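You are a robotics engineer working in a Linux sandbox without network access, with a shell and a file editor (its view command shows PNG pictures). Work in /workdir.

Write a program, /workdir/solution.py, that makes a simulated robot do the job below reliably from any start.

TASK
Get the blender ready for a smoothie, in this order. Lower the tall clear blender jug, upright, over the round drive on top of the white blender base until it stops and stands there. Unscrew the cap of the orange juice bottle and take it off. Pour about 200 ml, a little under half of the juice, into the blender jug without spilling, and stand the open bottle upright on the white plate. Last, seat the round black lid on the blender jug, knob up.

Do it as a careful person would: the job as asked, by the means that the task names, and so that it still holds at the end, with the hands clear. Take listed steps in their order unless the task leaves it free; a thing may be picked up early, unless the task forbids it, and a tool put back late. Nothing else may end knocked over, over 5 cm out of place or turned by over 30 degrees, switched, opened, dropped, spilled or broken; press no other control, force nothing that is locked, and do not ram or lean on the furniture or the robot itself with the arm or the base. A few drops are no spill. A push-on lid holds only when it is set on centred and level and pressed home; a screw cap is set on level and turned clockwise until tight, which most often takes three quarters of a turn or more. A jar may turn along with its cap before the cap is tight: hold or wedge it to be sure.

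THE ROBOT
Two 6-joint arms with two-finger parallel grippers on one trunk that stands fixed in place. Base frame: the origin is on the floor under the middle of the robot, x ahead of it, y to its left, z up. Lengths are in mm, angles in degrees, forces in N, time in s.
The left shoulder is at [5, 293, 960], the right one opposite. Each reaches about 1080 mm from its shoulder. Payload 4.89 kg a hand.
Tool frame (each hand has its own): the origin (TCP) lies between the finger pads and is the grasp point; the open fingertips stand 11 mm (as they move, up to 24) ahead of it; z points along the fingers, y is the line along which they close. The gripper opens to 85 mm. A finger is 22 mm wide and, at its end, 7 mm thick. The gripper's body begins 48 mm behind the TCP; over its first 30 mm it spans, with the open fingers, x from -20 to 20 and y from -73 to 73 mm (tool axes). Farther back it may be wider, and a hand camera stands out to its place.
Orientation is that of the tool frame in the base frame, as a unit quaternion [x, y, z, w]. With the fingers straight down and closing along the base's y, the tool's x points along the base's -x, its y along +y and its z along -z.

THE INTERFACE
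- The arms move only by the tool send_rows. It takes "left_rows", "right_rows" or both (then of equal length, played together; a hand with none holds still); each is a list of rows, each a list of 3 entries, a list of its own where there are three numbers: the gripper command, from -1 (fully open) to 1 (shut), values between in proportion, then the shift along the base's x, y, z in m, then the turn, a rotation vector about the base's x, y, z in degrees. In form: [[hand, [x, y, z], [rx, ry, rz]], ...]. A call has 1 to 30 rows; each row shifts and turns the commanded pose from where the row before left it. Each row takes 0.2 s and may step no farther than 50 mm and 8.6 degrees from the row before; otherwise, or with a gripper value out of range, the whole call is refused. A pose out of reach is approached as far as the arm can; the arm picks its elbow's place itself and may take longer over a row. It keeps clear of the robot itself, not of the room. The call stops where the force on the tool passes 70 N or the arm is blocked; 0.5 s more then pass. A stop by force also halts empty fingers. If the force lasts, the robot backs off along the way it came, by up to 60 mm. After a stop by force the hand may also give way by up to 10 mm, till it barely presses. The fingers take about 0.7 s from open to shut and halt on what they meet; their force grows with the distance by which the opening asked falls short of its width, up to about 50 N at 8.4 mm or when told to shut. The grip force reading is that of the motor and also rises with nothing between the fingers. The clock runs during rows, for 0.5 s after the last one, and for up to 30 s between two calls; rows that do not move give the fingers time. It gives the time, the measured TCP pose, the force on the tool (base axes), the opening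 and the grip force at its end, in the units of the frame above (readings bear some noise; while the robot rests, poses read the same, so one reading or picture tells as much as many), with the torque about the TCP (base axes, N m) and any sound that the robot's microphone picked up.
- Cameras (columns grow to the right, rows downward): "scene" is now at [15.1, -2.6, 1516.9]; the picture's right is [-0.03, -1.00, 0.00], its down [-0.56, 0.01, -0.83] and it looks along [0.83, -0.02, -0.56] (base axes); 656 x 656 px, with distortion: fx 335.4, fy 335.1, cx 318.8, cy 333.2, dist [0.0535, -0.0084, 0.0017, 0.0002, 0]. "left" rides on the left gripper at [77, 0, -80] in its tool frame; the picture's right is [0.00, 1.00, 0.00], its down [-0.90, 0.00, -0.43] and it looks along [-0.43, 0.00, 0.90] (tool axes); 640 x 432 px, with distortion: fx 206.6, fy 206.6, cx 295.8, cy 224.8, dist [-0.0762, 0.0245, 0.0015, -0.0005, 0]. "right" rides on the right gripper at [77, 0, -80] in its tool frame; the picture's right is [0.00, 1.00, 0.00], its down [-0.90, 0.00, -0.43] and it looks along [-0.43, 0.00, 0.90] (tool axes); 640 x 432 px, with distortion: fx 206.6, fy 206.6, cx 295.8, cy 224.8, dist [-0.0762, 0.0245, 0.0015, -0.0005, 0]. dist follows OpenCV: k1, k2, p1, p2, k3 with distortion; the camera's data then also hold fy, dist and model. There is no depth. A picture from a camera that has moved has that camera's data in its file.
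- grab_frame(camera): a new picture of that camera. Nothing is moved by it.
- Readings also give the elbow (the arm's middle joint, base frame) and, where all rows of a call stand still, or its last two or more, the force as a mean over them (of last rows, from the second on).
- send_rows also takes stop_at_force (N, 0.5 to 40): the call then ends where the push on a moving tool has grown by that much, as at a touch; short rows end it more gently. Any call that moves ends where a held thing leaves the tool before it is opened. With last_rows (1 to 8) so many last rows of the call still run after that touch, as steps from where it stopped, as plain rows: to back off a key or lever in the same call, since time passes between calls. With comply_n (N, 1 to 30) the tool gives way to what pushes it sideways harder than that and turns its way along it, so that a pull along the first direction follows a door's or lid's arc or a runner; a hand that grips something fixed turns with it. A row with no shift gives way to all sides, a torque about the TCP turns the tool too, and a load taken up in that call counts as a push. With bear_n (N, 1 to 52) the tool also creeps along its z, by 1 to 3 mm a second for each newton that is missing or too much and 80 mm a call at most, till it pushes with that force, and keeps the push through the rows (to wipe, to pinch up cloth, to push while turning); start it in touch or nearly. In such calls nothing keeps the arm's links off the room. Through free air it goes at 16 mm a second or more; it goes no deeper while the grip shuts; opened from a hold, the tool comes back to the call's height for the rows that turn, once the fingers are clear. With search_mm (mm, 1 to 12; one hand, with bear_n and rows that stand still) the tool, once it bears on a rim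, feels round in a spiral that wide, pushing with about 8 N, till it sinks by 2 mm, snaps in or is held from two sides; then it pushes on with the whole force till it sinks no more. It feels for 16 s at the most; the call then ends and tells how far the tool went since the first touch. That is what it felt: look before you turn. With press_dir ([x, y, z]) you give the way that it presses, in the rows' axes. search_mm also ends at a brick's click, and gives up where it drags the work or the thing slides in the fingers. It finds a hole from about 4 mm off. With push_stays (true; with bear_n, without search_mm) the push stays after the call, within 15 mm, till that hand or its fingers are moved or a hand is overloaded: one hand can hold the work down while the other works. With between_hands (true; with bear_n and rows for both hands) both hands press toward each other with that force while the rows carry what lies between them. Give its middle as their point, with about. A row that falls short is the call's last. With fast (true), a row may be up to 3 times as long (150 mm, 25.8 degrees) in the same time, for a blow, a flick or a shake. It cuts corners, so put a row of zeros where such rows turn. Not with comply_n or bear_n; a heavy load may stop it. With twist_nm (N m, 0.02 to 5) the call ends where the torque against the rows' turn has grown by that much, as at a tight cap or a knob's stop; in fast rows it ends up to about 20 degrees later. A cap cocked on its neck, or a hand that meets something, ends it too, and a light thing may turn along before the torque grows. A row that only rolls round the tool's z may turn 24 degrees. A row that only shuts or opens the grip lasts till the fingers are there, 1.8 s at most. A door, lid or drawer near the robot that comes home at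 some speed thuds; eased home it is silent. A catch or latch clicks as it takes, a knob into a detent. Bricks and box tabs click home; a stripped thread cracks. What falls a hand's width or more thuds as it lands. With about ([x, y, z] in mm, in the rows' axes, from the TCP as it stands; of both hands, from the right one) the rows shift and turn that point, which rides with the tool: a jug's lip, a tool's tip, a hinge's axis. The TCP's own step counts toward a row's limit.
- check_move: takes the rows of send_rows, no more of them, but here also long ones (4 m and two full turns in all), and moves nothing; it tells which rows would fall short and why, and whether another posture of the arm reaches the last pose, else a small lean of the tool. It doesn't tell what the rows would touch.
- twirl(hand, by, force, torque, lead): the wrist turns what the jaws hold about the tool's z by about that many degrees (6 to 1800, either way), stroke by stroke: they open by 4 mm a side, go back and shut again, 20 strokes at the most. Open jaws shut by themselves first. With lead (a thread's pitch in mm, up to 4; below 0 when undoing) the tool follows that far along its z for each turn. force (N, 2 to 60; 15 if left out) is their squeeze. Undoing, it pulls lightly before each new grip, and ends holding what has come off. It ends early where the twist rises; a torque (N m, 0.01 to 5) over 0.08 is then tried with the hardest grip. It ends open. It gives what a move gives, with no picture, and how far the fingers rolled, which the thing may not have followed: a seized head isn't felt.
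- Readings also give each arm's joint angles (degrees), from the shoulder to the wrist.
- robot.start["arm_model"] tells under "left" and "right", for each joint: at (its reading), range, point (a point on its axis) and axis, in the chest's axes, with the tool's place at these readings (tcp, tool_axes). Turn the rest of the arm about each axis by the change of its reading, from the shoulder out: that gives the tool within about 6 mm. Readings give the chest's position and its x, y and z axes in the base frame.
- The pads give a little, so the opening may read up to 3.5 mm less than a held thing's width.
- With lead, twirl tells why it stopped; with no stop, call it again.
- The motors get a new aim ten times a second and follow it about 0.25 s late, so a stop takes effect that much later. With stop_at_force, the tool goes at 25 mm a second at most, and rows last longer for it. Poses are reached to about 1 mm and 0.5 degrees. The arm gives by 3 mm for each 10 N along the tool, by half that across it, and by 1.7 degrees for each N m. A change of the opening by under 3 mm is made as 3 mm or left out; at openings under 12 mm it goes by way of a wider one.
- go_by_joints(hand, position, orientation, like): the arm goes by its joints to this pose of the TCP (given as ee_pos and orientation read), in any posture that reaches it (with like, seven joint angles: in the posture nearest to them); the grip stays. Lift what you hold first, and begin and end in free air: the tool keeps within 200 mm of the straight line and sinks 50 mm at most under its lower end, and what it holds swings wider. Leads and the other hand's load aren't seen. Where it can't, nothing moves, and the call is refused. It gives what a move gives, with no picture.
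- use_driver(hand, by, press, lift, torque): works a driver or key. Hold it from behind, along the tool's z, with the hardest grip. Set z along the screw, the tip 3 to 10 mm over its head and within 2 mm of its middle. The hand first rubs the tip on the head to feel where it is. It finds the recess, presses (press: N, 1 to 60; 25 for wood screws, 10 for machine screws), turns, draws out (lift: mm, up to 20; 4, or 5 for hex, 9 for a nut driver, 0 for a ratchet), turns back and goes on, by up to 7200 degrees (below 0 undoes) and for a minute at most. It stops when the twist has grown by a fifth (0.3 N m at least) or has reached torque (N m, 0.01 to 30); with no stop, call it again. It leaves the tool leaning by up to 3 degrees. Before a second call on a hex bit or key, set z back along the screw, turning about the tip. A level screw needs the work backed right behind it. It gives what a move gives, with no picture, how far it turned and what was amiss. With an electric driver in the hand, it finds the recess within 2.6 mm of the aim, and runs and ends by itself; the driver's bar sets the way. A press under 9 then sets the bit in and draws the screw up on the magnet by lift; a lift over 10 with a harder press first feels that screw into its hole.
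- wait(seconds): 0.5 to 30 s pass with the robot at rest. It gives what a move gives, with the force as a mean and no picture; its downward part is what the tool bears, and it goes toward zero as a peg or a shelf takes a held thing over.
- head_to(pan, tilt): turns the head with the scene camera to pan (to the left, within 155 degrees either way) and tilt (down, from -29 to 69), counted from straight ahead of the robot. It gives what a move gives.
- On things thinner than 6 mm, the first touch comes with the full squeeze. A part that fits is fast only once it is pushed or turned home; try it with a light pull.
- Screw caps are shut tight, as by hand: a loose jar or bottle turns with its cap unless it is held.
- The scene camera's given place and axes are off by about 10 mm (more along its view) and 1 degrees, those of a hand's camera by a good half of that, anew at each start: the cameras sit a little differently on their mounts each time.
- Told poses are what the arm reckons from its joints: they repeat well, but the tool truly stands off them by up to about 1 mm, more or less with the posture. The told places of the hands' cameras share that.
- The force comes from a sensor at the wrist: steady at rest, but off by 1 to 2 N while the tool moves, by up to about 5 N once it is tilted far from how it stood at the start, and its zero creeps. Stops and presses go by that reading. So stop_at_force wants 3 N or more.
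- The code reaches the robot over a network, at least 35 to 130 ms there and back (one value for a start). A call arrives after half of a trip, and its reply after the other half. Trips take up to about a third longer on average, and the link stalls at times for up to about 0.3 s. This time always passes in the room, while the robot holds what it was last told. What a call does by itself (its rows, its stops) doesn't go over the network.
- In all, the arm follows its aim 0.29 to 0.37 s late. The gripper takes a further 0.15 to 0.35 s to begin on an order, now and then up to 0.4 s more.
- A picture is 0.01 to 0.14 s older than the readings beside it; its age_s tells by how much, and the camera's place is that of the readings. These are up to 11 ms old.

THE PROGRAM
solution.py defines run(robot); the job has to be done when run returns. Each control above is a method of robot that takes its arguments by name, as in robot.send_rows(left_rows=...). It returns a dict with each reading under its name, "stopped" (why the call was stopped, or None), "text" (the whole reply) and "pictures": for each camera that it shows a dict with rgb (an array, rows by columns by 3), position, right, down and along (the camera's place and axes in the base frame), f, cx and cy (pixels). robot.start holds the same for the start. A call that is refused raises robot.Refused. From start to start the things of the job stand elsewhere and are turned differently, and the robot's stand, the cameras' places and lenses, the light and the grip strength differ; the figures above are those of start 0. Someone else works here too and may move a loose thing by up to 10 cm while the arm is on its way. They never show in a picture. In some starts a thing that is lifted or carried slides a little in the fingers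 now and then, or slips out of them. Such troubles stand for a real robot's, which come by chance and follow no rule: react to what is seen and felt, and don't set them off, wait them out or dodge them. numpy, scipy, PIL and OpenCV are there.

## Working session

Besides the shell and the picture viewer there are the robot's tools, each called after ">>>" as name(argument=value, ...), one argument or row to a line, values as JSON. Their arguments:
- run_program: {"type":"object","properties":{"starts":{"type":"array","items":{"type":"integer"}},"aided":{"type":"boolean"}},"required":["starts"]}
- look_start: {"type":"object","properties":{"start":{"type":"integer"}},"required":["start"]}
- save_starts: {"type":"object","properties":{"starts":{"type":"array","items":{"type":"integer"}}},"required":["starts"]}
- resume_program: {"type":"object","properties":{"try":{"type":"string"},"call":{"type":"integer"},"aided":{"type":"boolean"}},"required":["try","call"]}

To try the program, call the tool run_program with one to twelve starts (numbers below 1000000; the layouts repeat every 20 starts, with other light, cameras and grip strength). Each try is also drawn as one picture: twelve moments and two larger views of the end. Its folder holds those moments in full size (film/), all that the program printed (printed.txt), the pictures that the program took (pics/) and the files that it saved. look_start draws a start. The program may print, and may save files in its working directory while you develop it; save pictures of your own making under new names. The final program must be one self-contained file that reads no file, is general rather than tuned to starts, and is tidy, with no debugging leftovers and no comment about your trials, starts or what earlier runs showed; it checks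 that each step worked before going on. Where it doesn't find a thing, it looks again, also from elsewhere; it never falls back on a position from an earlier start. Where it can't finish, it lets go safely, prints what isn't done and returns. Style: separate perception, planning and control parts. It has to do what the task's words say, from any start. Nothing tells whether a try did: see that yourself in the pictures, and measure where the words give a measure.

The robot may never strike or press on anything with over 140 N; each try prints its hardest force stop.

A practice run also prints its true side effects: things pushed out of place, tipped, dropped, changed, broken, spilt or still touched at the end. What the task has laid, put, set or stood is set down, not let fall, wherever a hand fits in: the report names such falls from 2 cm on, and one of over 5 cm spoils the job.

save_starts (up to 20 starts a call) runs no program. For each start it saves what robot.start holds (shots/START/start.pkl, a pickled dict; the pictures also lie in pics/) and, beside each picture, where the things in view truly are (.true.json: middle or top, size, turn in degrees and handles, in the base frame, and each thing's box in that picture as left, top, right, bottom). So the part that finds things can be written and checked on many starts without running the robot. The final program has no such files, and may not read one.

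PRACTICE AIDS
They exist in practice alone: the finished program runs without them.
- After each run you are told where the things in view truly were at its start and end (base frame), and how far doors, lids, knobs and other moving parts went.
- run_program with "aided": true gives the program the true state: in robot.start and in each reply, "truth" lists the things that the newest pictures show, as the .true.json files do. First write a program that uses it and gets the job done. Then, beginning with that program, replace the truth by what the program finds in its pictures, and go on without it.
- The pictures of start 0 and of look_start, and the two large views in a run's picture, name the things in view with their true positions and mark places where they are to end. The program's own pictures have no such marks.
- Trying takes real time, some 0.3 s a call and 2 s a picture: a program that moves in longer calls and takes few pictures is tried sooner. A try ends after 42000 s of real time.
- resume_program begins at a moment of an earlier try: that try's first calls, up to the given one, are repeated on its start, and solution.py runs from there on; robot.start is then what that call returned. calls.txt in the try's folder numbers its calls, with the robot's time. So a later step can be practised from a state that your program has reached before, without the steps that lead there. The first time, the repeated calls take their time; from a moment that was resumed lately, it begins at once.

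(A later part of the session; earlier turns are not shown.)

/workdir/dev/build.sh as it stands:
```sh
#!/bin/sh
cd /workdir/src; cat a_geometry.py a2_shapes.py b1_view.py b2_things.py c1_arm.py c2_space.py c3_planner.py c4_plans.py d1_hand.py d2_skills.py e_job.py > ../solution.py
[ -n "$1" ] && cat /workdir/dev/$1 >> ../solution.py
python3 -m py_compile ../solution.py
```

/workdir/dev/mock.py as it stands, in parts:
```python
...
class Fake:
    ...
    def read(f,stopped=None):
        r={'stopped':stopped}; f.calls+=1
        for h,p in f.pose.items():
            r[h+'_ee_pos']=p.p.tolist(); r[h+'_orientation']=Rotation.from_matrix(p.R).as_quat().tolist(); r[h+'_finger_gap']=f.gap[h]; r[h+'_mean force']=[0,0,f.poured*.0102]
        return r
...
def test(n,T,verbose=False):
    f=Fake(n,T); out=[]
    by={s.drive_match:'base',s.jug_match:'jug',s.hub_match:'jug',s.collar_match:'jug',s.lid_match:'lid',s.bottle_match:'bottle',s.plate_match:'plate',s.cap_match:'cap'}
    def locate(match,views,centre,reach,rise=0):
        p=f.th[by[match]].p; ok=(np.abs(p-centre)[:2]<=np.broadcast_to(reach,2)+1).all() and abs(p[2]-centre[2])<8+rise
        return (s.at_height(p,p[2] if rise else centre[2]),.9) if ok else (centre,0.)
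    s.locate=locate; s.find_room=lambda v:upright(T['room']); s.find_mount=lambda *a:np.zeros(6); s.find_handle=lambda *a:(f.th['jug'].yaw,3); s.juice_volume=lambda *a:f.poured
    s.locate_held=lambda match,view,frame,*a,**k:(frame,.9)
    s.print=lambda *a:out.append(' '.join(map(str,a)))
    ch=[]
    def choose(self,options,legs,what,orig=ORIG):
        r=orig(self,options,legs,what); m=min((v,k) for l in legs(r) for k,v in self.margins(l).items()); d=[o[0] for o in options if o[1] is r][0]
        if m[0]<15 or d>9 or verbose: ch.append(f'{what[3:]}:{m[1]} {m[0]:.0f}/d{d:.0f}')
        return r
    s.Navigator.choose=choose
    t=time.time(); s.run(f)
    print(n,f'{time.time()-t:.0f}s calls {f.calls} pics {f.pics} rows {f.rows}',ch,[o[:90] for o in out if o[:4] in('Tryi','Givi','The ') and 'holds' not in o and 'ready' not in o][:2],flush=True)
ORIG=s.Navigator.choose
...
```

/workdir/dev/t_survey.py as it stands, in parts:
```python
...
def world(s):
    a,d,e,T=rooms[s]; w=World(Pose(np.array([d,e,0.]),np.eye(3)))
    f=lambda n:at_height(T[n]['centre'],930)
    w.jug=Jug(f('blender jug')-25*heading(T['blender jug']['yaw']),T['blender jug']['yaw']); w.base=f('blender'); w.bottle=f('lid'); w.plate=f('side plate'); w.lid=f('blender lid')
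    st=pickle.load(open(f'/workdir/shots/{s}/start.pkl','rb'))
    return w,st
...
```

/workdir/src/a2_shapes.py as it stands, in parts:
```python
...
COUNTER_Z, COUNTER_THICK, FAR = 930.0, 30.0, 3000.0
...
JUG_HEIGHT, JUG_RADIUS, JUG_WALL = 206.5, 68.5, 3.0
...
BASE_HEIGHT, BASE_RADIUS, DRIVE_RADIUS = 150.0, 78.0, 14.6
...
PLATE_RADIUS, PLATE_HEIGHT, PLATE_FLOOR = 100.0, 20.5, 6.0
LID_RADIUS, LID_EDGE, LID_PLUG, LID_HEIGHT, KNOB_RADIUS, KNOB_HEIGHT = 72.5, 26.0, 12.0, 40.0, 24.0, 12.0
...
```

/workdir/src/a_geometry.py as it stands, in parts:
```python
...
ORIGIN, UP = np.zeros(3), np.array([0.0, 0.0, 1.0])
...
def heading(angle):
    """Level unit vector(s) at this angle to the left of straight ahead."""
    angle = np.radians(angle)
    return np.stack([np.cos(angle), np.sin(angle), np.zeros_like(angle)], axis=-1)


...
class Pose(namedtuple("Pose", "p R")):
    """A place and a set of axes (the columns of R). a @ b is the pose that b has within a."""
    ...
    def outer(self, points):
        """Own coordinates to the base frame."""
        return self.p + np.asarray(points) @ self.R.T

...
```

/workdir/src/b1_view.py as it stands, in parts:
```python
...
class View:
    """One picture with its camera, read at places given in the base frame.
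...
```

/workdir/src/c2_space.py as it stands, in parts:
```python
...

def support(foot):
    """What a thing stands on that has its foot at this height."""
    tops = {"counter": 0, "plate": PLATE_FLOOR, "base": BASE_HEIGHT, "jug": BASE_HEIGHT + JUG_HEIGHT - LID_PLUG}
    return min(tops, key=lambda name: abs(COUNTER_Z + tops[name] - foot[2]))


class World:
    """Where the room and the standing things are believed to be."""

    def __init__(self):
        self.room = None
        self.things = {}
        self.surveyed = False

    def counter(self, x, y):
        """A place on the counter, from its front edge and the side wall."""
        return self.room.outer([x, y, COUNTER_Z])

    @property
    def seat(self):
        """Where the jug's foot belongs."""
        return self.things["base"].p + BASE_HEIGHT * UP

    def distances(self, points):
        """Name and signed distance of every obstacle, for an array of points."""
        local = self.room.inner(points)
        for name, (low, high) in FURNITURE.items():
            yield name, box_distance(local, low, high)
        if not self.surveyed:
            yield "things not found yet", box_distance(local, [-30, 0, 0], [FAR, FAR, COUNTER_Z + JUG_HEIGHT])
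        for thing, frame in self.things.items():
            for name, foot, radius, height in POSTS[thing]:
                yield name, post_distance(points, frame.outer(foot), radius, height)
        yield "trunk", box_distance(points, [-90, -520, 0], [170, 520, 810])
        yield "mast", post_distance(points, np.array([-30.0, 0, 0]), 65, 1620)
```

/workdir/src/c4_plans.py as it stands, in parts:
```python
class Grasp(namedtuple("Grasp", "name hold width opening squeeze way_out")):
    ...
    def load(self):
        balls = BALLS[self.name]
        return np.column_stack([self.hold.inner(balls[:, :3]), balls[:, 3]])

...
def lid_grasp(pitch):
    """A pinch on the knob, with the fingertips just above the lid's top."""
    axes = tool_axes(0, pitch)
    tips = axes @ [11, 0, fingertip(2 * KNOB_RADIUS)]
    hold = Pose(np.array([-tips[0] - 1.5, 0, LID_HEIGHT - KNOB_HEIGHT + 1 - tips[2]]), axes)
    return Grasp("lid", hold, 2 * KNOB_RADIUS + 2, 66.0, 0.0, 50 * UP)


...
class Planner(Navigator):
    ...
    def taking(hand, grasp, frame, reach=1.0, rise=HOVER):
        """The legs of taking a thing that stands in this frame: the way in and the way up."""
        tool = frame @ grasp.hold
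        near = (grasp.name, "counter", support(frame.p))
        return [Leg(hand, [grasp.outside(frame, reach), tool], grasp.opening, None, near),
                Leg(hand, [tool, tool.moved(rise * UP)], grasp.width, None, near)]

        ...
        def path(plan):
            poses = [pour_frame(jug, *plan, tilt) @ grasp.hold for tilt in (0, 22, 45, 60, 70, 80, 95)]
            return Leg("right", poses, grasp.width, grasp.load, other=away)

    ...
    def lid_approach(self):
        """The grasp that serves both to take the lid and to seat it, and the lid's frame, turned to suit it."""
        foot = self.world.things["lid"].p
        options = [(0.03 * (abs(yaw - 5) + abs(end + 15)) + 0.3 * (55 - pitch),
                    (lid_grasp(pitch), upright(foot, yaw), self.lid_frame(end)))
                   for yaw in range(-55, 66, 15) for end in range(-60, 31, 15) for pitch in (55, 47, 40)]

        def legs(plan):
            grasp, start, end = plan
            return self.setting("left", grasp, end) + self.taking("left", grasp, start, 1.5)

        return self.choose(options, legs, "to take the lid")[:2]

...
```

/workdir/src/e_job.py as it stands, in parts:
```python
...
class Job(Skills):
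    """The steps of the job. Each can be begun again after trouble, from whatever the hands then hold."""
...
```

```bash
cd /workdir; python3 - <<'EOF'
p='/workdir/src/c4_plans.py'; s=open(p).read()
s=s.replace('''        near = (grasp.name, "counter", support(frame.p))
''','''        near = (grasp.name, *supports(frame.p))
''')
s=s.replace('2 * KNOB_RADIUS + 2, 66.0, 0.0, 50 * UP)','2 * KNOB_RADIUS + 2, 66.0, 0.0, -55 * axes[:, 2])').replace("for pitch in (55, 47, 40)]","for pitch in (55, 47, 40, 34)]")
open(p,'w').write(s)
p='/workdir/src/c2_space.py'; s=open(p).read()
a=s.index('def support'); b=s.index('class World')
s=s[:a]+'''def supports(foot):
    """The parts that lie under a thing which has its foot at this height."""
    tops = {0: ("counter",), PLATE_FLOOR: ("counter", "plate"), BASE_HEIGHT: ("base",),
            BASE_HEIGHT + JUG_HEIGHT: ("jug", "handle")}
    return tops[min(tops, key=lambda top: abs(COUNTER_Z + top - foot[2]))]


'''+s[b:]
open(p,'w').write(s)
p='/workdir/dev/mock.py'; s=open(p).read()
s=s.replace("if m[0]<15 or d>9 or verbose:","if m[0]<12 or d>9+12*('watch' in what) or verbose:").replace("not in o][:2]","not in o][:8 if verbose else 2]")
open(p,'w').write(s)
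EOF
dev/build.sh; cd dev; timeout 550 python3 mock.py; python3 mock.py 12
```

```text
0 3s calls 218 pics 58 rows 853 [] []
1 2s calls 217 pics 58 rows 837 [] []
2 2s calls 219 pics 58 rows 846 [] []
3 1s calls 217 pics 58 rows 841 [] []
4 3s calls 218 pics 58 rows 860 [] []
5 1s calls 217 pics 58 rows 828 [] []
6 2s calls 219 pics 58 rows 841 [] []
7 4s calls 224 pics 58 rows 933 ['unscrew the cap:joints 22/d17'] []
8 1s calls 218 pics 58 rows 843 [] []
9 4s calls 219 pics 58 rows 852 [] []
11 1s calls 216 pics 58 rows 828 [] []
12 1s calls 222 pics 58 rows 878 ['unscrew the cap:other arm 22/d16'] []
13 7s calls 218 pics 58 rows 850 [] []
14 2s calls 216 pics 58 rows 832 [] []
15 2s calls 218 pics 58 rows 839 [] []
16 7s calls 224 pics 58 rows 899 ['take the jug:cupboard 25/d9', 'take the lid:cupboard 8/d7', 'seat the lid:cupboard 8/d0'] []
17 3s calls 218 pics 58 rows 838 [] []
18 3s calls 220 pics 58 rows 851 [] []
19 2s calls 217 pics 58 rows 836 [] []
12 1s calls 222 pics 58 rows 878 ['take the jug:base 34/d0', 'seat the jug:joints 33/d0', 'take the bottle:joints 26/d2', 'unscrew the cap:other arm 22/d16', 'put the cap down:base 58/d2', 'pour:jug 13/d0', 'watch the jug:jug 55/d18', 'stand the bottle on the plate:joints 38/d2', 'take the lid:joints 33/d0', 'seat the lid:joints 33/d0'] []
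```

```bash
cd /workdir; df -h . | tail -1; cat > dev/logger.py <<'EOF'


# ---- development logger ----
import pickle, sys as _sys, time as _time, traceback as _tb
LOG = []
_run, _locate, _print = run, locate, print
def _where():
    f = _sys._getframe(2); out = []
    while f and f.f_code.co_name != 'attempt':
        out.append(f.f_code.co_name); f = f.f_back
    return '/'.join(n for n in out[::-1] if n not in ('call', 'send', 'glide', 'picture', '<lambda>', 'f'))
def print(*a):
    LOG.append(dict(kind='print', text=' '.join(map(str, a))))
    if not str(a[0]).startswith('tilt'): _print(*a)
def locate(match, views, centre, reach, *a, **k):
    r = _locate(match, views, centre, reach, *a, **k)
    if 'locate_held' not in _where(): LOG.append(dict(kind='locate', match=match.__name__, foot=r[0], fit=r[1], n=len(views), reach=reach, where=_where()))
    return r
class _Robot:
    def __init__(s, r): s.r = r; s.start = r.start; s.Refused = r.Refused; s.n = 0
    def __getattr__(s, name):
        def f(**k):
            r = getattr(s.r, name)(**k); s.n += 1; job = JOBS[-1]
            e = dict(kind=name, n=s.n, where=_where(), args={a: (len(b) if a.endswith('rows') else b) for a, b in k.items()},
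                     read={a: b for a, b in r.items() if a not in ('pictures', 'text') and (a != 'truth' or name == 'grab_frame')})
            if name == 'grab_frame':
                c = k['camera']; e['pic'] = {a: b for a, b in r['pictures'][c].items() if a != 'rgb'}
                e['things'] = {a: tuple(b) for a, b in job.world.things.items()}
                if c != 'scene':
                    h = job.hands[c]; e.update(mount=h.mount, pose=tuple(h.pose), gap=h.gap)
                e['held'] = {h.grasp.name: (tuple(h.carried), tuple(h.pose)) for h in job.hands.values() if h.grasp}
            LOG.append(e); return r
        return f
JOBS = []; _init = Job.__init__
def _new(self, robot): JOBS.append(self); _init(self, robot)
Job.__init__ = _new
def run(robot):
    try: _run(_Robot(robot))
    except Exception: _print(_tb.format_exc()[-900:])
    finally: pickle.dump(LOG, open('log.pkl', 'wb'))
EOF
cat > dev/rlog.py <<'EOF'
from lib import *
class Run:
    def __init__(s,d):
        s.d=d if d.startswith('/') else f'/workdir/runs/{d}'; s.L=pickle.load(open(s.d+'/log.pkl','rb')); s.name=os.path.basename(s.d)
        fs=[f for f in sorted(glob.glob(s.d+'/pics/*.png'),key=lambda f:int(os.path.basename(f).split('_')[0])) if not os.path.basename(f).startswith('000_')]
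        s.G=[e for e in s.L if e['kind']=='grab_frame']; T={}
        for e in s.L:
            if e['kind']=='grab_frame':
                e['now']=frames(e['read'].get('truth')); T={**T,**e['now']}; e['T']=T; last=e
            elif e['kind']=='locate': e['grab']=last
        # head_to and twirl give no picture
        s.fs=fs
        for e,f in zip(s.G[::-1],fs[::-1]):
            assert f.endswith(e['args']['camera']+'.png'),(f,e['args']); e['file']=f
    def view(s,e):
        return View(dict(e['pic'],rgb=cv2.imread(e['file'])[:,:,::-1].copy()),e.get('mount',np.zeros(6)))
NAMES={'blender jug':'jug','blender':'base','orange juice bottle':'bottle','side plate':'plate','blender lid':'lid','lid':'cap'}
HALF=dict(jug=102.7,base=75,bottle=99,plate=10,lid=19.5,cap=8)
def frames(truth):
    o={}
    for t in truth or []:
        n=NAMES.get(t['name'])
        if n: o[n]=dict(foot=np.array(t['centre'])-HALF[n]*UP-(25*heading(t['yaw']) if n=='jug' else 0),tilt=t['tilt'],yaw=t['yaw'],raw=t)
    return o
OF=dict(drive='base',jug='jug',hub='jug',collar='jug',lid='lid',bottle='bottle',plate='plate',cap='cap')
def runs(*pats): return [Run(d) for p in pats for d in sorted(glob.glob(f'/workdir/runs/{p}*'),key=lambda d:int(d.split('start')[1])) if os.path.exists(d+'/log.pkl')]
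def show(r,sel='',moves=False):
    for e in r.L:
        if sel and e['kind']!='print' and sel not in e['where']: continue
        if e['kind']=='print': print('  >>',e['text'][:150])
        elif e['kind']=='locate':
            t=e['grab']['now'].get(OF[e['match'][:-6]]); print(e['grab']['n'],e['where'][-34:],e['match'][:-6],e['n'],f"{e['fit']:.2f}",np.round(e['foot']-t['foot'],1) if t else np.round(e['foot']))
        elif e['kind']=='grab_frame':
            for k,(c,p) in e['held'].items():
                t=e['now'].get(k)
                if t and not(k=='bottle' and Pose(*c).lean>20): print(e['n'],'  held',k,'centre err',np.round(Pose(*c).outer([25*(k=='jug'),0,HALF[k]])-t['raw']['centre'],1),'tilt',t['tilt'],'gap',round(e['gap'],1))
        elif moves or e['read'].get('stopped') or e['read'].get('heard'):
            h='right' if 'right_rows' in e['args'] else 'left'; R=e['read']; print(e['n'],e['where'][-34:],h[0],R[h+'_ee_pos'],R[h+'_force'],R[h+'_finger_gap'],(R.get('stopped') or '')[:70],R.get('heard') or '')
if __name__=='__main__':
    for r in runs(sys.argv[1]): print('==',r.name); show(r,*sys.argv[2:])
EOF
dev/build.sh logger.py
```

```text
/dev/vda        252G  2.1G   80G   3% /
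```

>>> run_program(
  starts=[1,6],
  aided=true,
)

```text
start 1: the program ran to its end; ended at 208 s after 154 calls; force stops 0; side effects: none; picture: runs/014_start1/film.png
truly, at the start (base frame, mm): blender jug middle [578.0, 99.0, 1033.0], turned 84.0 degrees; blender middle [770.0, -20.0, 1005.0], turned -90.0 degrees; orange juice bottle middle [539.0, -70.0, 1029.0], turned -109.0 degrees; side plate middle [557.0, -381.0, 940.0], turned 80.0 degrees; blender lid middle [541.0, 410.0, 949.0], turned -113.0 degrees; lid middle [539.0, -70.0, 1123.0], turned -109.0 degrees
truly, at the end (base frame, mm): blender jug middle [797.0, -13.0, 1183.0], turned 26.0 degrees; blender middle [770.0, -20.0, 1005.0], turned -90.0 degrees; orange juice bottle middle [539.0, -70.0, 1029.0], turned -109.0 degrees; side plate middle [557.0, -381.0, 940.0], turned 80.0 degrees; blender lid middle [541.0, 410.0, 949.0], turned -113.0 degrees; lid middle [539.0, -70.0, 1123.0], turned -109.0 degrees; sandwich press switch middle [669.0, 260.0, 958.0], turned to -7.0 degrees (shut -7.0, open 7.0); cereal beaker middle [560.0, 570.0, 985.0], turned 90.0 degrees; bread bin lid middle [785.0, -370.0, 1046.0], turned to -0.0 degrees (shut 0.0, open 78.0); sandwich press plate middle [783.0, 370.0, 1023.0], turned to -0.0 degrees (shut 0.0, open 100.0)
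truly, parts that move: blender drive turns from 0 (shut) to 180 (open) degrees: 0 at the start, 0 to 0 on the way, 0 at the end; bread bin lid turns from 0 (shut) to 78 (open) degrees: -0 at the start, -0 to -0 on the way, -0 at the end; blender speed dial turns from 0 (shut) to 120 (open) degrees: 0 at the start, 0 to 0 on the way, 0 at the end; sandwich press switch turns from -7 (shut) to 7 (open) degrees: -7 at the start, -7 to -7 on the way, -7 at the end; sandwich press plate turns from 0 (shut) to 100 (open) degrees: -0 at the start, -0 to -0 on the way, -0 at the end; air fryer timer dial turns from 0 (shut) to 270 (open) degrees: 0 at the start, 0 to 0 on the way, 0 at the end; air fryer temperature dial turns from 0 (shut) to 270 (open) degrees: 0 at the start, 0 to 0 on the way, 0 at the end; air fryer basket slides from 0 (shut) to 195 (open) mm: 0 at the start, 0 to 0 on the way, 0 at the end
Trying again: the jug is not where it was.
Trying again: the jug is not where it was.
Trying again: the jug is not to be found.
Trying again: the jug is not where it was.
Giving up: the jug is not where it was. Not done: stand the jug on the blender base; take the cap off the bottle; pour 200 ml of juice into the jug; stand the bottle on the plate; seat the lid on the jug.

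start 6: the program ran to its end; ended at 202 s after 158 calls; force stops 0; side effects: none; picture: runs/014_start6/film.png
truly, at the start (base frame, mm): blender jug middle [545.0, 68.0, 1033.0], turned -85.0 degrees; blender middle [770.0, -20.0, 1005.0], turned -90.0 degrees; orange juice bottle middle [531.0, -121.0, 1029.0], turned 144.0 degrees; side plate middle [565.0, -318.0, 940.0], turned 94.0 degrees; blender lid middle [545.0, 372.0, 949.0], turned 131.0 degrees; lid middle [531.0, -121.0, 1123.0], turned 143.0 degrees
truly, at the end (base frame, mm): blender jug middle [796.0, -43.0, 1183.0], turned -46.0 degrees; blender middle [770.0, -20.0, 1005.0], turned -90.0 degrees; orange juice bottle middle [531.0, -121.0, 1029.0], turned 144.0 degrees; side plate middle [565.0, -318.0, 940.0], turned 94.0 degrees; blender lid middle [545.0, 372.0, 949.0], turned 131.0 degrees; lid middle [531.0, -121.0, 1123.0], turned 143.0 degrees; sandwich press switch middle [669.0, 260.0, 958.0], turned to -7.0 degrees (shut -7.0, open 7.0); bread bin lid middle [785.0, -370.0, 1046.0], turned to -0.0 degrees (shut 0.0, open 78.0); sandwich press plate middle [783.0, 370.0, 1023.0], turned to -0.0 degrees (shut 0.0, open 100.0); cereal beaker middle [560.0, 570.0, 985.0], turned 90.0 degrees; blender speed dial middle [677.0, -20.0, 1015.0], turned to 0.0 degrees (shut 0.0, open 120.0)
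truly, parts that move: blender drive turns from 0 (shut) to 180 (open) degrees: 0 at the start, 0 to 0 on the way, -0 at the end; bread bin lid turns from 0 (shut) to 78 (open) degrees: -0 at the start, -0 to -0 on the way, -0 at the end; blender speed dial turns from 0 (shut) to 120 (open) degrees: 0 at the start, 0 to 0 on the way, 0 at the end; sandwich press switch turns from -7 (shut) to 7 (open) degrees: -7 at the start, -7 to -7 on the way, -7 at the end; sandwich press plate turns from 0 (shut) to 100 (open) degrees: -0 at the start, -0 to -0 on the way, -0 at the end; air fryer timer dial turns from 0 (shut) to 270 (open) degrees: 0 at the start, 0 to 0 on the way, 0 at the end; air fryer temperature dial turns from 0 (shut) to 270 (open) degrees: 0 at the start, 0 to 0 on the way, 0 at the end; air fryer basket slides from 0 (shut) to 195 (open) mm: 0 at the start, 0 to 0 on the way, 0 at the end
Trying again: the jug does not stand centred on the drive.
Trying again: the jug is not to be found.
Trying again: the jug is not to be found.
Trying again: the jug is not to be found.
Giving up: the jug is not to be found. Not done: stand the jug on the blender base; take the cap off the bottle; pour 200 ml of juice into the jug; stand the bottle on the plate; seat the lid on the jug.
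```

```bash
cd /workdir/dev; python3 rlog.py 014 | cut -c1-150 | awk '/==/{n=0} {n++} n<36'
```

```text
== 014_start1
9 survey/find bottle 1 0.65 [-1.3  1.7  0. ]
12 survey/find bottle 2 0.58 [-1.3  1.   0. ]
15 survey/find plate 1 0.86 [1.4 0.7 0. ]
18 survey/find plate 2 0.84 [1.4 0.2 0. ]
25 survey/find lid 1 0.30 [ -7.6 136.5   0.5]
28 survey/find lid 1 0.26 [136.2  81.1   0.5]
31 survey/find lid 1 0.31 [ -6.9 154.2   0.5]
34 survey/find lid 1 0.34 [-4.   1.3  0.5]
37 survey/find lid 2 0.29 [-2.4  2.1  0.5]
40 survey/find lid 1 0.46 [-2.6 -0.7  0.5]
43 survey/find lid 2 0.35 [-3.2  0.1  0.5]
46 survey/find drive 1 0.90 [ 0.9 -0.   0. ]
49 survey/find drive 2 0.86 [ 0.9 -0.3  0. ]
53 seat_jug/take_jug/find jug 1 0.54 [-1.7 -0.1 -0.3]
56 seat_jug/take_jug/find jug 2 0.53 [-1.4 -0.1 -0.3]
62 seat_jug/take_jug/confirm jug 1 0.49 [-1.4  0.5 -0.3]
67 seat_jug/take_jug/confirm hub 1 0.68 [-1.5  0.6 -0.3]
71   held jug centre err [-1.1 -1.1  0.2] tilt 3 gap 6.8
75   held jug centre err [-1.4  0.3  0. ] tilt 0 gap 6.8
75 seat_jug/confirm drive 1 0.91 [0.3 0.5 0. ]
77 seat_jug/set_down/touch_down l [780.7, 45.9, 1269.4] [2.0, 0.0, -3.5] 7.2 stopped in row 28 (left hand): the force on the tool changed by as muc 
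78 seat_jug/set_down/touch_down l [781.2, 46.1, 1269.3] [2.2, -0.7, -4.3] 7.2 stopped in row 5 (left hand): the force on the tool changed by as much 
80   held jug centre err [-1.5  1.   0. ] tilt 0 gap 7.2
84 seat_jug/confirm jug 1 0.31 [-0.3  1.9 -0.3]
  >> Trying again: the jug is not where it was.
89 seat_jug/take_jug/find jug 1 0.39 [-0.7  0.5 -0.3]
89 seat_jug/take_jug/find jug 1 0.39 [-0.7  0.5 -0.3]
92 seat_jug/take_jug/confirm jug 1 0.39 [-0.4  1.5 -0.3]
97 seat_jug/take_jug/confirm hub 1 0.47 [-0.6  1.7 -0.3]
101   held jug centre err [-3.  -0.1 -1.8] tilt 3 gap 6.8
104   held jug centre err [-3.2  0.4 -1.8] tilt 1 gap 6.8
104 seat_jug/confirm drive 1 0.91 [0.3 0.2 0. ]
106 seat_jug/set_down/touch_down l [780.2, 46.0, 1268.9] [1.7, -0.5, -5.2] 6.8 stopped in row 29 (left hand): the force on the tool changed by as muc 
107 seat_jug/set_down/touch_down l [780.8, 46.0, 1269.1] [1.2, -0.2, -4.3] 6.8 stopped in row 5 (left hand): the force on the tool changed by as much 
== 014_start6
9 survey/find bottle 1 0.69 [-1.9  1.5  0. ]
13 survey/find bottle 2 0.67 [-1.2  1.5  0. ]
17 survey/find plate 1 0.87 [1.6 1.6 0. ]
20 survey/find plate 2 0.84 [1.6 0.8 0. ]
27 survey/find lid 1 0.31 [ -7.7 177.7   0.5]
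30 survey/find lid 1 0.33 [-0.8 -0.2  0.5]
33 survey/find lid 2 0.34 [-1.3 -0.2  0.5]
36 survey/find drive 1 0.90 [ 2.3 -0.2  0. ]
39 survey/find drive 2 0.82 [ 2.1 -1.   0. ]
43 seat_jug/take_jug/find jug 1 0.71 [ 0.9 -0.1 -0.3]
46 seat_jug/take_jug/find jug 2 0.64 [ 0.3 -0.1 -0.3]
55 seat_jug/take_jug/confirm jug 1 0.54 [ 0.1 -0.6 -0.3]
60 seat_jug/take_jug/confirm hub 1 0.73 [ 0.1 -0.4 -0.3]
64   held jug centre err [-1.7  2.7 -1.2] tilt 3 gap 6.1
68   held jug centre err [-4.7  3.2 -1.4] tilt 3 gap 4.9
68 seat_jug/confirm drive 1 0.91 [ 1.2 -1.   0. ]
70 seat_jug/set_down/touch_down l [797.7, 40.8, 1271.7] [0.9, 1.5, -3.6] 4.9 stopped in row 28 (left hand): the force on the tool changed by as muc 
71 seat_jug/set_down/touch_down l [797.5, 40.9, 1271.7] [0.3, 1.7, -3.8] 4.9 stopped in row 5 (left hand): the force on the tool changed by as much 
73   held jug centre err [-5.1  3.7 -1.3] tilt 3 gap 4.9
77 seat_jug/confirm jug 1 0.42 [-0.  -0.7 -0.3]
  >> Trying again: the jug does not stand centred on the drive.
82 seat_jug/take_jug/find jug 1 0.24 [-103.9  353.9 -150.3]
85 seat_jug/take_jug/find jug 1 0.27 [ -66.    41.1 -150.3]
88 seat_jug/take_jug/find jug 1 0.26 [-275.8  388.9 -150.3]
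91 seat_jug/take_jug/find jug 1 0.26 [-252.   -65.3 -150.3]
94 seat_jug/take_jug/find jug 1 0.23 [-105.   384.4 -150.3]
97 seat_jug/take_jug/find jug 1 0.24 [-209.5 -138.9 -150.3]
  >> Trying again: the jug is not to be found.
101 seat_jug/take_jug/find jug 1 0.24 [-103.5  353.8 -150.3]
104 seat_jug/take_jug/find jug 1 0.27 [ -66.8   41.8 -150.3]
107 seat_jug/take_jug/find jug 1 0.26 [ -70.4   34.1 -150.3]
110 seat_jug/take_jug/find jug 1 0.27 [-252.6  -65.7 -150.3]
113 seat_jug/take_jug/find jug 1 0.25 [ -74.3    3.6 -150.3]
116 seat_jug/take_jug/find jug 1 0.23 [-249.3  -83.5 -150.3]
```

```bash
cd /workdir; ls; ls src dev runs | head -120; wc -l src/*.py; cat dev/build.sh
```

```text
__pycache__
dev
pics
runs
shots
solution.py
src
start0
view
dev:
ba.pkl
ba.py
build.sh
cam.py
e1.py
e2.py
e3.py
e4.py
e5.py
e6.py
e7.py
e8.py
e9.py
kin.py
layouts.pkl
lib.py
list.py
lm.pkl
lm.py
lm0.pkl
logger.py
mock.py
mont.py
mounts.pkl
ov.py
pics.py
rlog.py
room.py
rooms.pkl
sil.pkl
sil.py
sil2.pkl
sil2.py
src_old
survey.py
t_arm.py
t_find.py
t_h.py
t_h2.py
t_h3.py
t_h4.py
t_level.py
t_level2.py
t_lid.py
t_lr.py
t_mount.py
t_noise.py
t_ov.py
t_plan.py
t_scale.py
t_shape.py
t_survey.py
xlib.py

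runs:
002_start1
003_start1
004_start1
005_start1
006_start1
007_start1
008_start0
008_start1
008_start2
008_start3
008_start4
008_start5
008_start6
008_start7
008_start8
008_start9
009_start11
009_start12
009_start13
009_start14
009_start15
009_start16
009_start17
009_start18
009_start19
010_start1
011_start1
012_start6
013_start1
014_start1
014_start6

src:
a2_shapes.py
a_geometry.py
b1_view.py
b2_things.py
c1_arm.py
c2_space.py
c3_planner.py
c4_plans.py
d1_hand.py
d2_skills.py
e_job.py
   44 src/a2_shapes.py
  115 src/a_geometry.py
  143 src/b1_view.py
  136 src/b2_things.py
   52 src/c1_arm.py
   90 src/c2_space.py
  111 src/c3_planner.py
  209 src/c4_plans.py
  135 src/d1_hand.py
  145 src/d2_skills.py
  226 src/e_job.py
 1406 total
#!/bin/sh
cd /workdir/src; cat a_geometry.py a2_shapes.py b1_view.py b2_things.py c1_arm.py c2_space.py c3_planner.py c4_plans.py d1_hand.py d2_skills.py e_job.py > ../solution.py
[ -n "$1" ] && cat /workdir/dev/$1 >> ../solution.py
python3 -m py_compile ../solution.py
```

```bash
cd /workdir; cat src/a_geometry.py src/a2_shapes.py src/b1_view.py
```

```text
"""Get the blender ready: jug on the base, cap off, 200 ml of juice in, bottle on the plate, lid on.

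The left hand handles the jug, the cap and the lid; the right hand holds and pours the bottle.
The file has five parts: shapes and geometry, perception, planning, control, and the job itself.
Lengths are in mm, angles in degrees, forces in N and volumes in ml; places are in the base frame.
"""
import copy
import itertools
from collections import namedtuple
from functools import cached_property

import numpy as np
from scipy import ndimage, optimize
from scipy.spatial.transform import Rotation

# ======================================================================================
# Shapes and geometry
# ======================================================================================

ORIGIN, UP = np.zeros(3), np.array([0.0, 0.0, 1.0])


class Trouble(Exception):
    """A step cannot be done; the text says why."""


def heading(angle):
    """Level unit vector(s) at this angle to the left of straight ahead."""
    angle = np.radians(angle)
    return np.stack([np.cos(angle), np.sin(angle), np.zeros_like(angle)], axis=-1)


def bearing(vector):
    return float(np.degrees(np.arctan2(vector[1], vector[0])))


def wrap(angle):
    return (angle + 180.0) % 360.0 - 180.0


def unit(vectors):
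    return vectors / np.linalg.norm(vectors, axis=-1, keepdims=True)


def at_height(place, z):
    return np.array([place[0], place[1], z], float)


def apart(a, b):
    """Level distance between two places."""
    return float(np.hypot(a[0] - b[0], a[1] - b[1]))


def grid(xs, ys, zs):
    """All places with these coordinates, indexed by x, y and z."""
    return np.stack(np.meshgrid(xs, ys, zs, indexing="ij"), axis=-1).astype(float)


def turn(axis, angle):
    return Rotation.from_rotvec(np.radians(angle) * unit(np.asarray(axis, float))).as_matrix()


def tool_axes(yaw, pitch):
    """Tool axes with the fingers pointing along yaw and down by pitch, the camera underneath."""
    return turn(UP, yaw) @ turn([0, 1, 0], pitch - 90) @ np.diag([-1.0, 1.0, -1.0])


class Pose(namedtuple("Pose", "p R")):
    """A place and a set of axes (the columns of R). a @ b is the pose that b has within a."""

    def __matmul__(self, other):
        return Pose(self.outer(other.p), self.R @ other.R)

    @property
    def inverse(self):
        return Pose(self.inner(ORIGIN), self.R.T)

    @property
    def yaw(self):
        return bearing(self.R[:, 0])

    @property
    def lean(self):
        return float(np.degrees(np.arccos(min(self.R[2, 2], 1.0))))

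    def moved(self, shift):
        return Pose(self.p + shift, self.R)

    def outer(self, points):
        """Own coordinates to the base frame."""
        return self.p + np.asarray(points) @ self.R.T

    def inner(self, points):
        """Base frame to own coordinates."""
        return (np.asarray(points) - self.p) @ self.R


def upright(foot, yaw=0.0):
    """The frame of a thing that stands at foot."""
    return Pose(np.array(foot, float), turn(UP, yaw))


def tipping(pivot, angles):
    """The change of a frame that tips about one of its points, by these angles about its x and y."""
    spin = Rotation.from_rotvec([*angles, 0], degrees=True).as_matrix()
    return Pose(pivot - spin @ pivot, spin)


def between(start, end, step, twist):
    """Poses on the straight way from start (left out) to end, in steps no larger than given."""
    rotvec = Rotation.from_matrix(end.R @ start.R.T).as_rotvec()
    count = int(max(np.linalg.norm(end.p - start.p) / step, np.degrees(np.linalg.norm(rotvec)) / twist)) + 1
    shares = np.arange(1, count + 1)[:, None] / count
    turns = Rotation.from_rotvec(shares * rotvec).as_matrix() @ start.R
    return [Pose(p, R) for p, R in zip(start.p + shares * (end.p - start.p), turns)]


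# The kitchen, from the counter's front corner at the side wall: x into the counter, y from the wall.
COUNTER_Z, COUNTER_THICK, FAR = 930.0, 30.0, 3000.0
FURNITURE = {
    "counter": ([0, -FAR, 0], [FAR, FAR, COUNTER_Z]),
    "side wall": ([-FAR, -FAR, 0], [FAR, 0, FAR]),
    "pinboard": ([-FAR, -FAR, 1230], [0, 20, FAR]),
    "back wall": ([640, -FAR, 0], [FAR, FAR, FAR]),
    "cupboard": ([325, 620, 1510], [FAR, FAR, FAR]),
    "airer": ([-FAR, 400, 0], [-690, 900, 1340]),
    "bread bin": ([250, 0, 0], [FAR, 420, 1130]),
    "sandwich press": ([175, 815, 0], [FAR, FAR, 1050]),
    "beaker": ([35, 1110, 0], [FAR, FAR, 1045]),
    "air fryer": ([60, 1220, 0], [FAR, FAR, 1270]),
}

# The things of the job. Each has a frame at its foot, and the jug's handle points along its x.
JUG_HEIGHT, JUG_RADIUS, JUG_WALL = 206.5, 68.5, 3.0
COLLAR_RADIUS = 50.0
HUB_RADIUS, HUB_HEIGHT = 29.5, 29.0
HANDLE = np.array([[76, 181], [94, 179], [106, 168], [107, 150], [107, 130], [107, 110], [105, 92], [92, 83], [76, 77]])
HANDLE_THICK = 16.5
JUICE_LEVELS = np.array([25.0, 31.0, 50.0, 70.0, 85.0])
JUICE_RADII = np.array([44.5, 47.0, 54.5, 59.5, 61.0])
JUICE_VOLUMES = np.array([0.0, 35.0, 205.0, 420.0, 600.0])
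JUICE_WEIGHT = 0.0102
BASE_HEIGHT, BASE_RADIUS, DRIVE_RADIUS = 150.0, 78.0, 14.6
BOTTLE_HEIGHT, BOTTLE_RADIUS, NECK_RADIUS = 198.0, 35.0, 17.0
CAP_TOP, CAP_HEIGHT, CAP_RADIUS = 201.0, 16.0, 20.0
PLATE_RADIUS, PLATE_HEIGHT, PLATE_FLOOR = 100.0, 20.5, 6.0
LID_RADIUS, LID_EDGE, LID_PLUG, LID_HEIGHT, KNOB_RADIUS, KNOB_HEIGHT = 72.5, 26.0, 12.0, 40.0, 24.0, 12.0

OPEN, CAMERA = 85.0, np.array([77.0, 0.0, -80.0])


def handle_points(foot, angles):
    """The middle line of the jug's handle, from its upper end."""
    return foot + HANDLE[:, :1] * heading(angles)[..., None, :] + HANDLE[:, 1:] * UP


def fingertip(gap):
    """How far the fingertips stand ahead of the TCP at this opening."""
    return 24.0 - 57.0 * (1 - np.sqrt(1 - ((gap / 2 - 6) / 57.0) ** 2))


# ======================================================================================
# Perception
# ======================================================================================

class View:
    """One picture with its camera, read at places given in the base frame.

    mount corrects the told camera pose: a shift and a rotation vector in the camera's own axes.
    Places in the picture are complex numbers, column + 1j * row.
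    """

    def __init__(self, picture, mount=np.zeros(6)):
        axes = Rotation.from_matrix(np.array([picture["right"], picture["down"], picture["along"]]).T)
        told = Pose(np.array(picture["position"], float), axes.as_matrix())
        self.pose = Pose(told.outer(mount[:3]), (axes * Rotation.from_rotvec(mount[3:], degrees=True)).as_matrix())
        self.picture = picture

    def within(self, frame):
        """The same view, read at places given in this frame."""
        other = copy.copy(self)
        other.pose = frame.inverse @ self.pose
        return other

    @cached_property
    def colour(self):
        return ndimage.gaussian_filter(self.picture["rgb"].astype(np.float32), (0.7, 0.7, 0))

    @cached_property
    def light(self):
        return self.colour.mean(axis=2)

    @cached_property
    def orange(self):
        """About 1 on juice, label and cap, and about 0 on white, grey and black things."""
        red, blue = self.colour[..., 0], self.colour[..., 2]
        return np.clip((red - blue - 0.3 * red - 6) / (0.3 * red + 20), 0, 1)

    @cached_property
    def light_edges(self):
        return self.edges(self.light, 1.5)

    @cached_property
    def orange_edges(self):
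        return self.edges(self.colour[..., 0] - self.colour[..., 2], 6.0)

    @staticmethod
    def edges(image, floor):
        """The gradient, scaled so that it is about 1 long on every edge that is steeper than floor."""
        down, right = np.gradient(ndimage.gaussian_filter(image, 0.5))
        return (right + 1j * down) / (ndimage.maximum_filter(np.hypot(right, down), 5) + floor)

    def pixels(self, points):
        local = self.pose.inner(points)
        depth = np.maximum(local[..., 2], 1e-3)
        x, y = local[..., 0] / depth, local[..., 1] / depth
        k1, k2, p1, p2, k3 = self.picture["dist"]
        r2 = np.minimum(x * x + y * y, 4.0)
        scale = 1 + r2 * (k1 + r2 * (k2 + r2 * k3))
        column = self.picture["f"] * (x * scale + 2 * p1 * x * y + p2 * (r2 + 2 * x * x)) + self.picture["cx"]
        row = self.picture["fy"] * (y * scale + 2 * p2 * x * y + p1 * (r2 + 2 * y * y)) + self.picture["cy"]
        return column + 1j * row

    @staticmethod
    def read(image, pixels, outside=0.0):
        return ndimage.map_coordinates(image, [pixels.imag, pixels.real], order=1, cval=outside)

    def at(self, image, points):
        return self.read(image, self.pixels(points))

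    def course(self, points, tangents):
        """Where a curve's points lie in the picture, and the curve's direction there."""
        pixels = self.pixels(points)
        step = self.pixels(points + 0.1 * unit(tangents)) - pixels
        return pixels, step / (np.abs(step) + 1e-9)

    def step(self, edges, points, tangents):
        """How clearly an edge follows a curve: 1 if the picture is higher on its left, -1 if on its right."""
        pixels, direction = self.course(points, tangents)
        gradient = self.read(edges, pixels) / (direction + 1e-9)
        return -gradient.imag * np.abs(gradient.imag) / (np.abs(gradient) + 1e-6)

    def line(self, points, tangents, width):
        """How clearly a line of this width (mm) follows a curve: 1 for a pale one, -1 for a dark one."""
        pixels, direction = self.course(points, tangents)
        half = np.maximum(0.5 * width * self.picture["f"] / np.linalg.norm(points - self.pose.p, axis=-1), 1.2)
        left, right = ((self.read(self.light_edges, pixels + side * 1j * half * direction) / (direction + 1e-9)).imag
                       for side in (-1, 1))
        return np.maximum(np.minimum(left, -right), 0) - np.maximum(np.minimum(-left, right), 0)


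def find_room(view):
    """The room's frame, from the counter's front edge and its end at the side wall, in the head's picture."""
    light = np.log(view.light + 10)

    def sharpest_drop(offsets, points, width):
        profile = view.at(light, points)
        drop = ndimage.uniform_filter1d(np.clip(profile[:-width] - profile[width:], -1, 2).mean(axis=1), width - 1)
        return offsets[drop.argmax() + width // 2], drop.max()

    xs, ys = np.arange(300, 700, 2.0), np.arange(-900, -400, 2.0)
    front, front_drop = sharpest_drop(xs, grid(xs, np.arange(-400, 500, 15.0), [COUNTER_Z - COUNTER_THICK])[:, :, 0], 6)
    wall, wall_drop = sharpest_drop(ys, grid(front + np.arange(20, 240, 6.0), ys, [COUNTER_Z])[:, :, 0].swapaxes(0, 1), 4)
    if min(front_drop, wall_drop) < 0.3:
        return None
    return Pose(np.array([front, wall, 0.0]), np.eye(3))


# Straight stretches of the open gripper's outline as its own camera sees it: one side, tool frame, dark to the right.
GRIPPER_EDGES = np.array([
    [[9.8, -46.7, 7.4], [9.5, -42.6, 7.6]], [[8.0, -42.7, 9.25], [-8.0, -42.6, 9.2]],
    [[-11.1, -42.7, 4.6], [-11.1, -42.7, -24.5]], [[12.85, -70.1, -65.8], [12.3, -73.25, -44.7]],
    [[-11.8, -61.6, -44.8], [-12.1, -60.2, -57.8]], [[17.4, -29.65, -68.6], [17.3, -37.45, -59.45]],
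    [[10.65, -14.3, -50.25], [10.5, -8.8, -50.15]], [[10.45, -6.2, -50.6], [10.45, -1.8, -51.8]],
    [[7.0, -55.85, -22.2], [6.85, -55.9, -4.6]], [[7.0, -65.45, -34.35], [7.15, -60.75, -32.75]]])


def find_mount(picture, tool):
    """How a hand's camera really sits, from the outline of its open gripper against a pale background."""
    ends = tool.outer(np.concatenate([GRIPPER_EDGES, GRIPPER_EDGES[:, ::-1] * [1, -1, 1]]))
    tangents = np.repeat(ends[:, 1] - ends[:, 0], 8, axis=0)
    points = np.repeat(ends[:, 0], 8, axis=0) + np.tile(np.linspace(0, 1, 8), len(ends))[:, None] * tangents
    view = View(picture)
    blurred = view.edges(ndimage.gaussian_filter(view.light, 3), 2.0)
    shifts = grid(*3 * [np.arange(-15, 16, 1.5)]).reshape(-1, 3)
    fits = view.step(blurred, points - (shifts @ view.pose.R.T)[:, None], tangents).sum(axis=1)
    mount = np.r_[shifts[fits.argmax()], 0, 0, 0]
    for reach in (7, 5, 3, 3):
        pixels, direction = View(picture, mount).course(points, tangents)
        offsets = np.arange(-reach, reach + 0.1, 0.25)
        profile = view.read(view.light, pixels[:, None] + 1j * direction[:, None] * offsets, np.nan)
        fall = np.nan_to_num(-np.gradient(profile, axis=1))
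        weight = np.maximum(fall - 0.5 * fall.max(axis=1, keepdims=True), 0) + 1e-9
        found = pixels + 1j * direction * (weight @ offsets) / weight.sum(axis=1)
        clear = (fall.max(axis=1) > 2) & np.isfinite(profile).all(axis=1)

        def misfit(trial):
            gaps = ((View(picture, trial).pixels(points) - found) / direction).imag[clear]
            return np.r_[gaps, trial / [10, 10, 10, 1, 1, 1]]

        mount = optimize.least_squares(misfit, mount, loss="soft_l1", f_scale=0.3).x
    return mount if np.sum(np.abs(misfit(mount)) < 0.7) > 0.5 * len(points) else None
```

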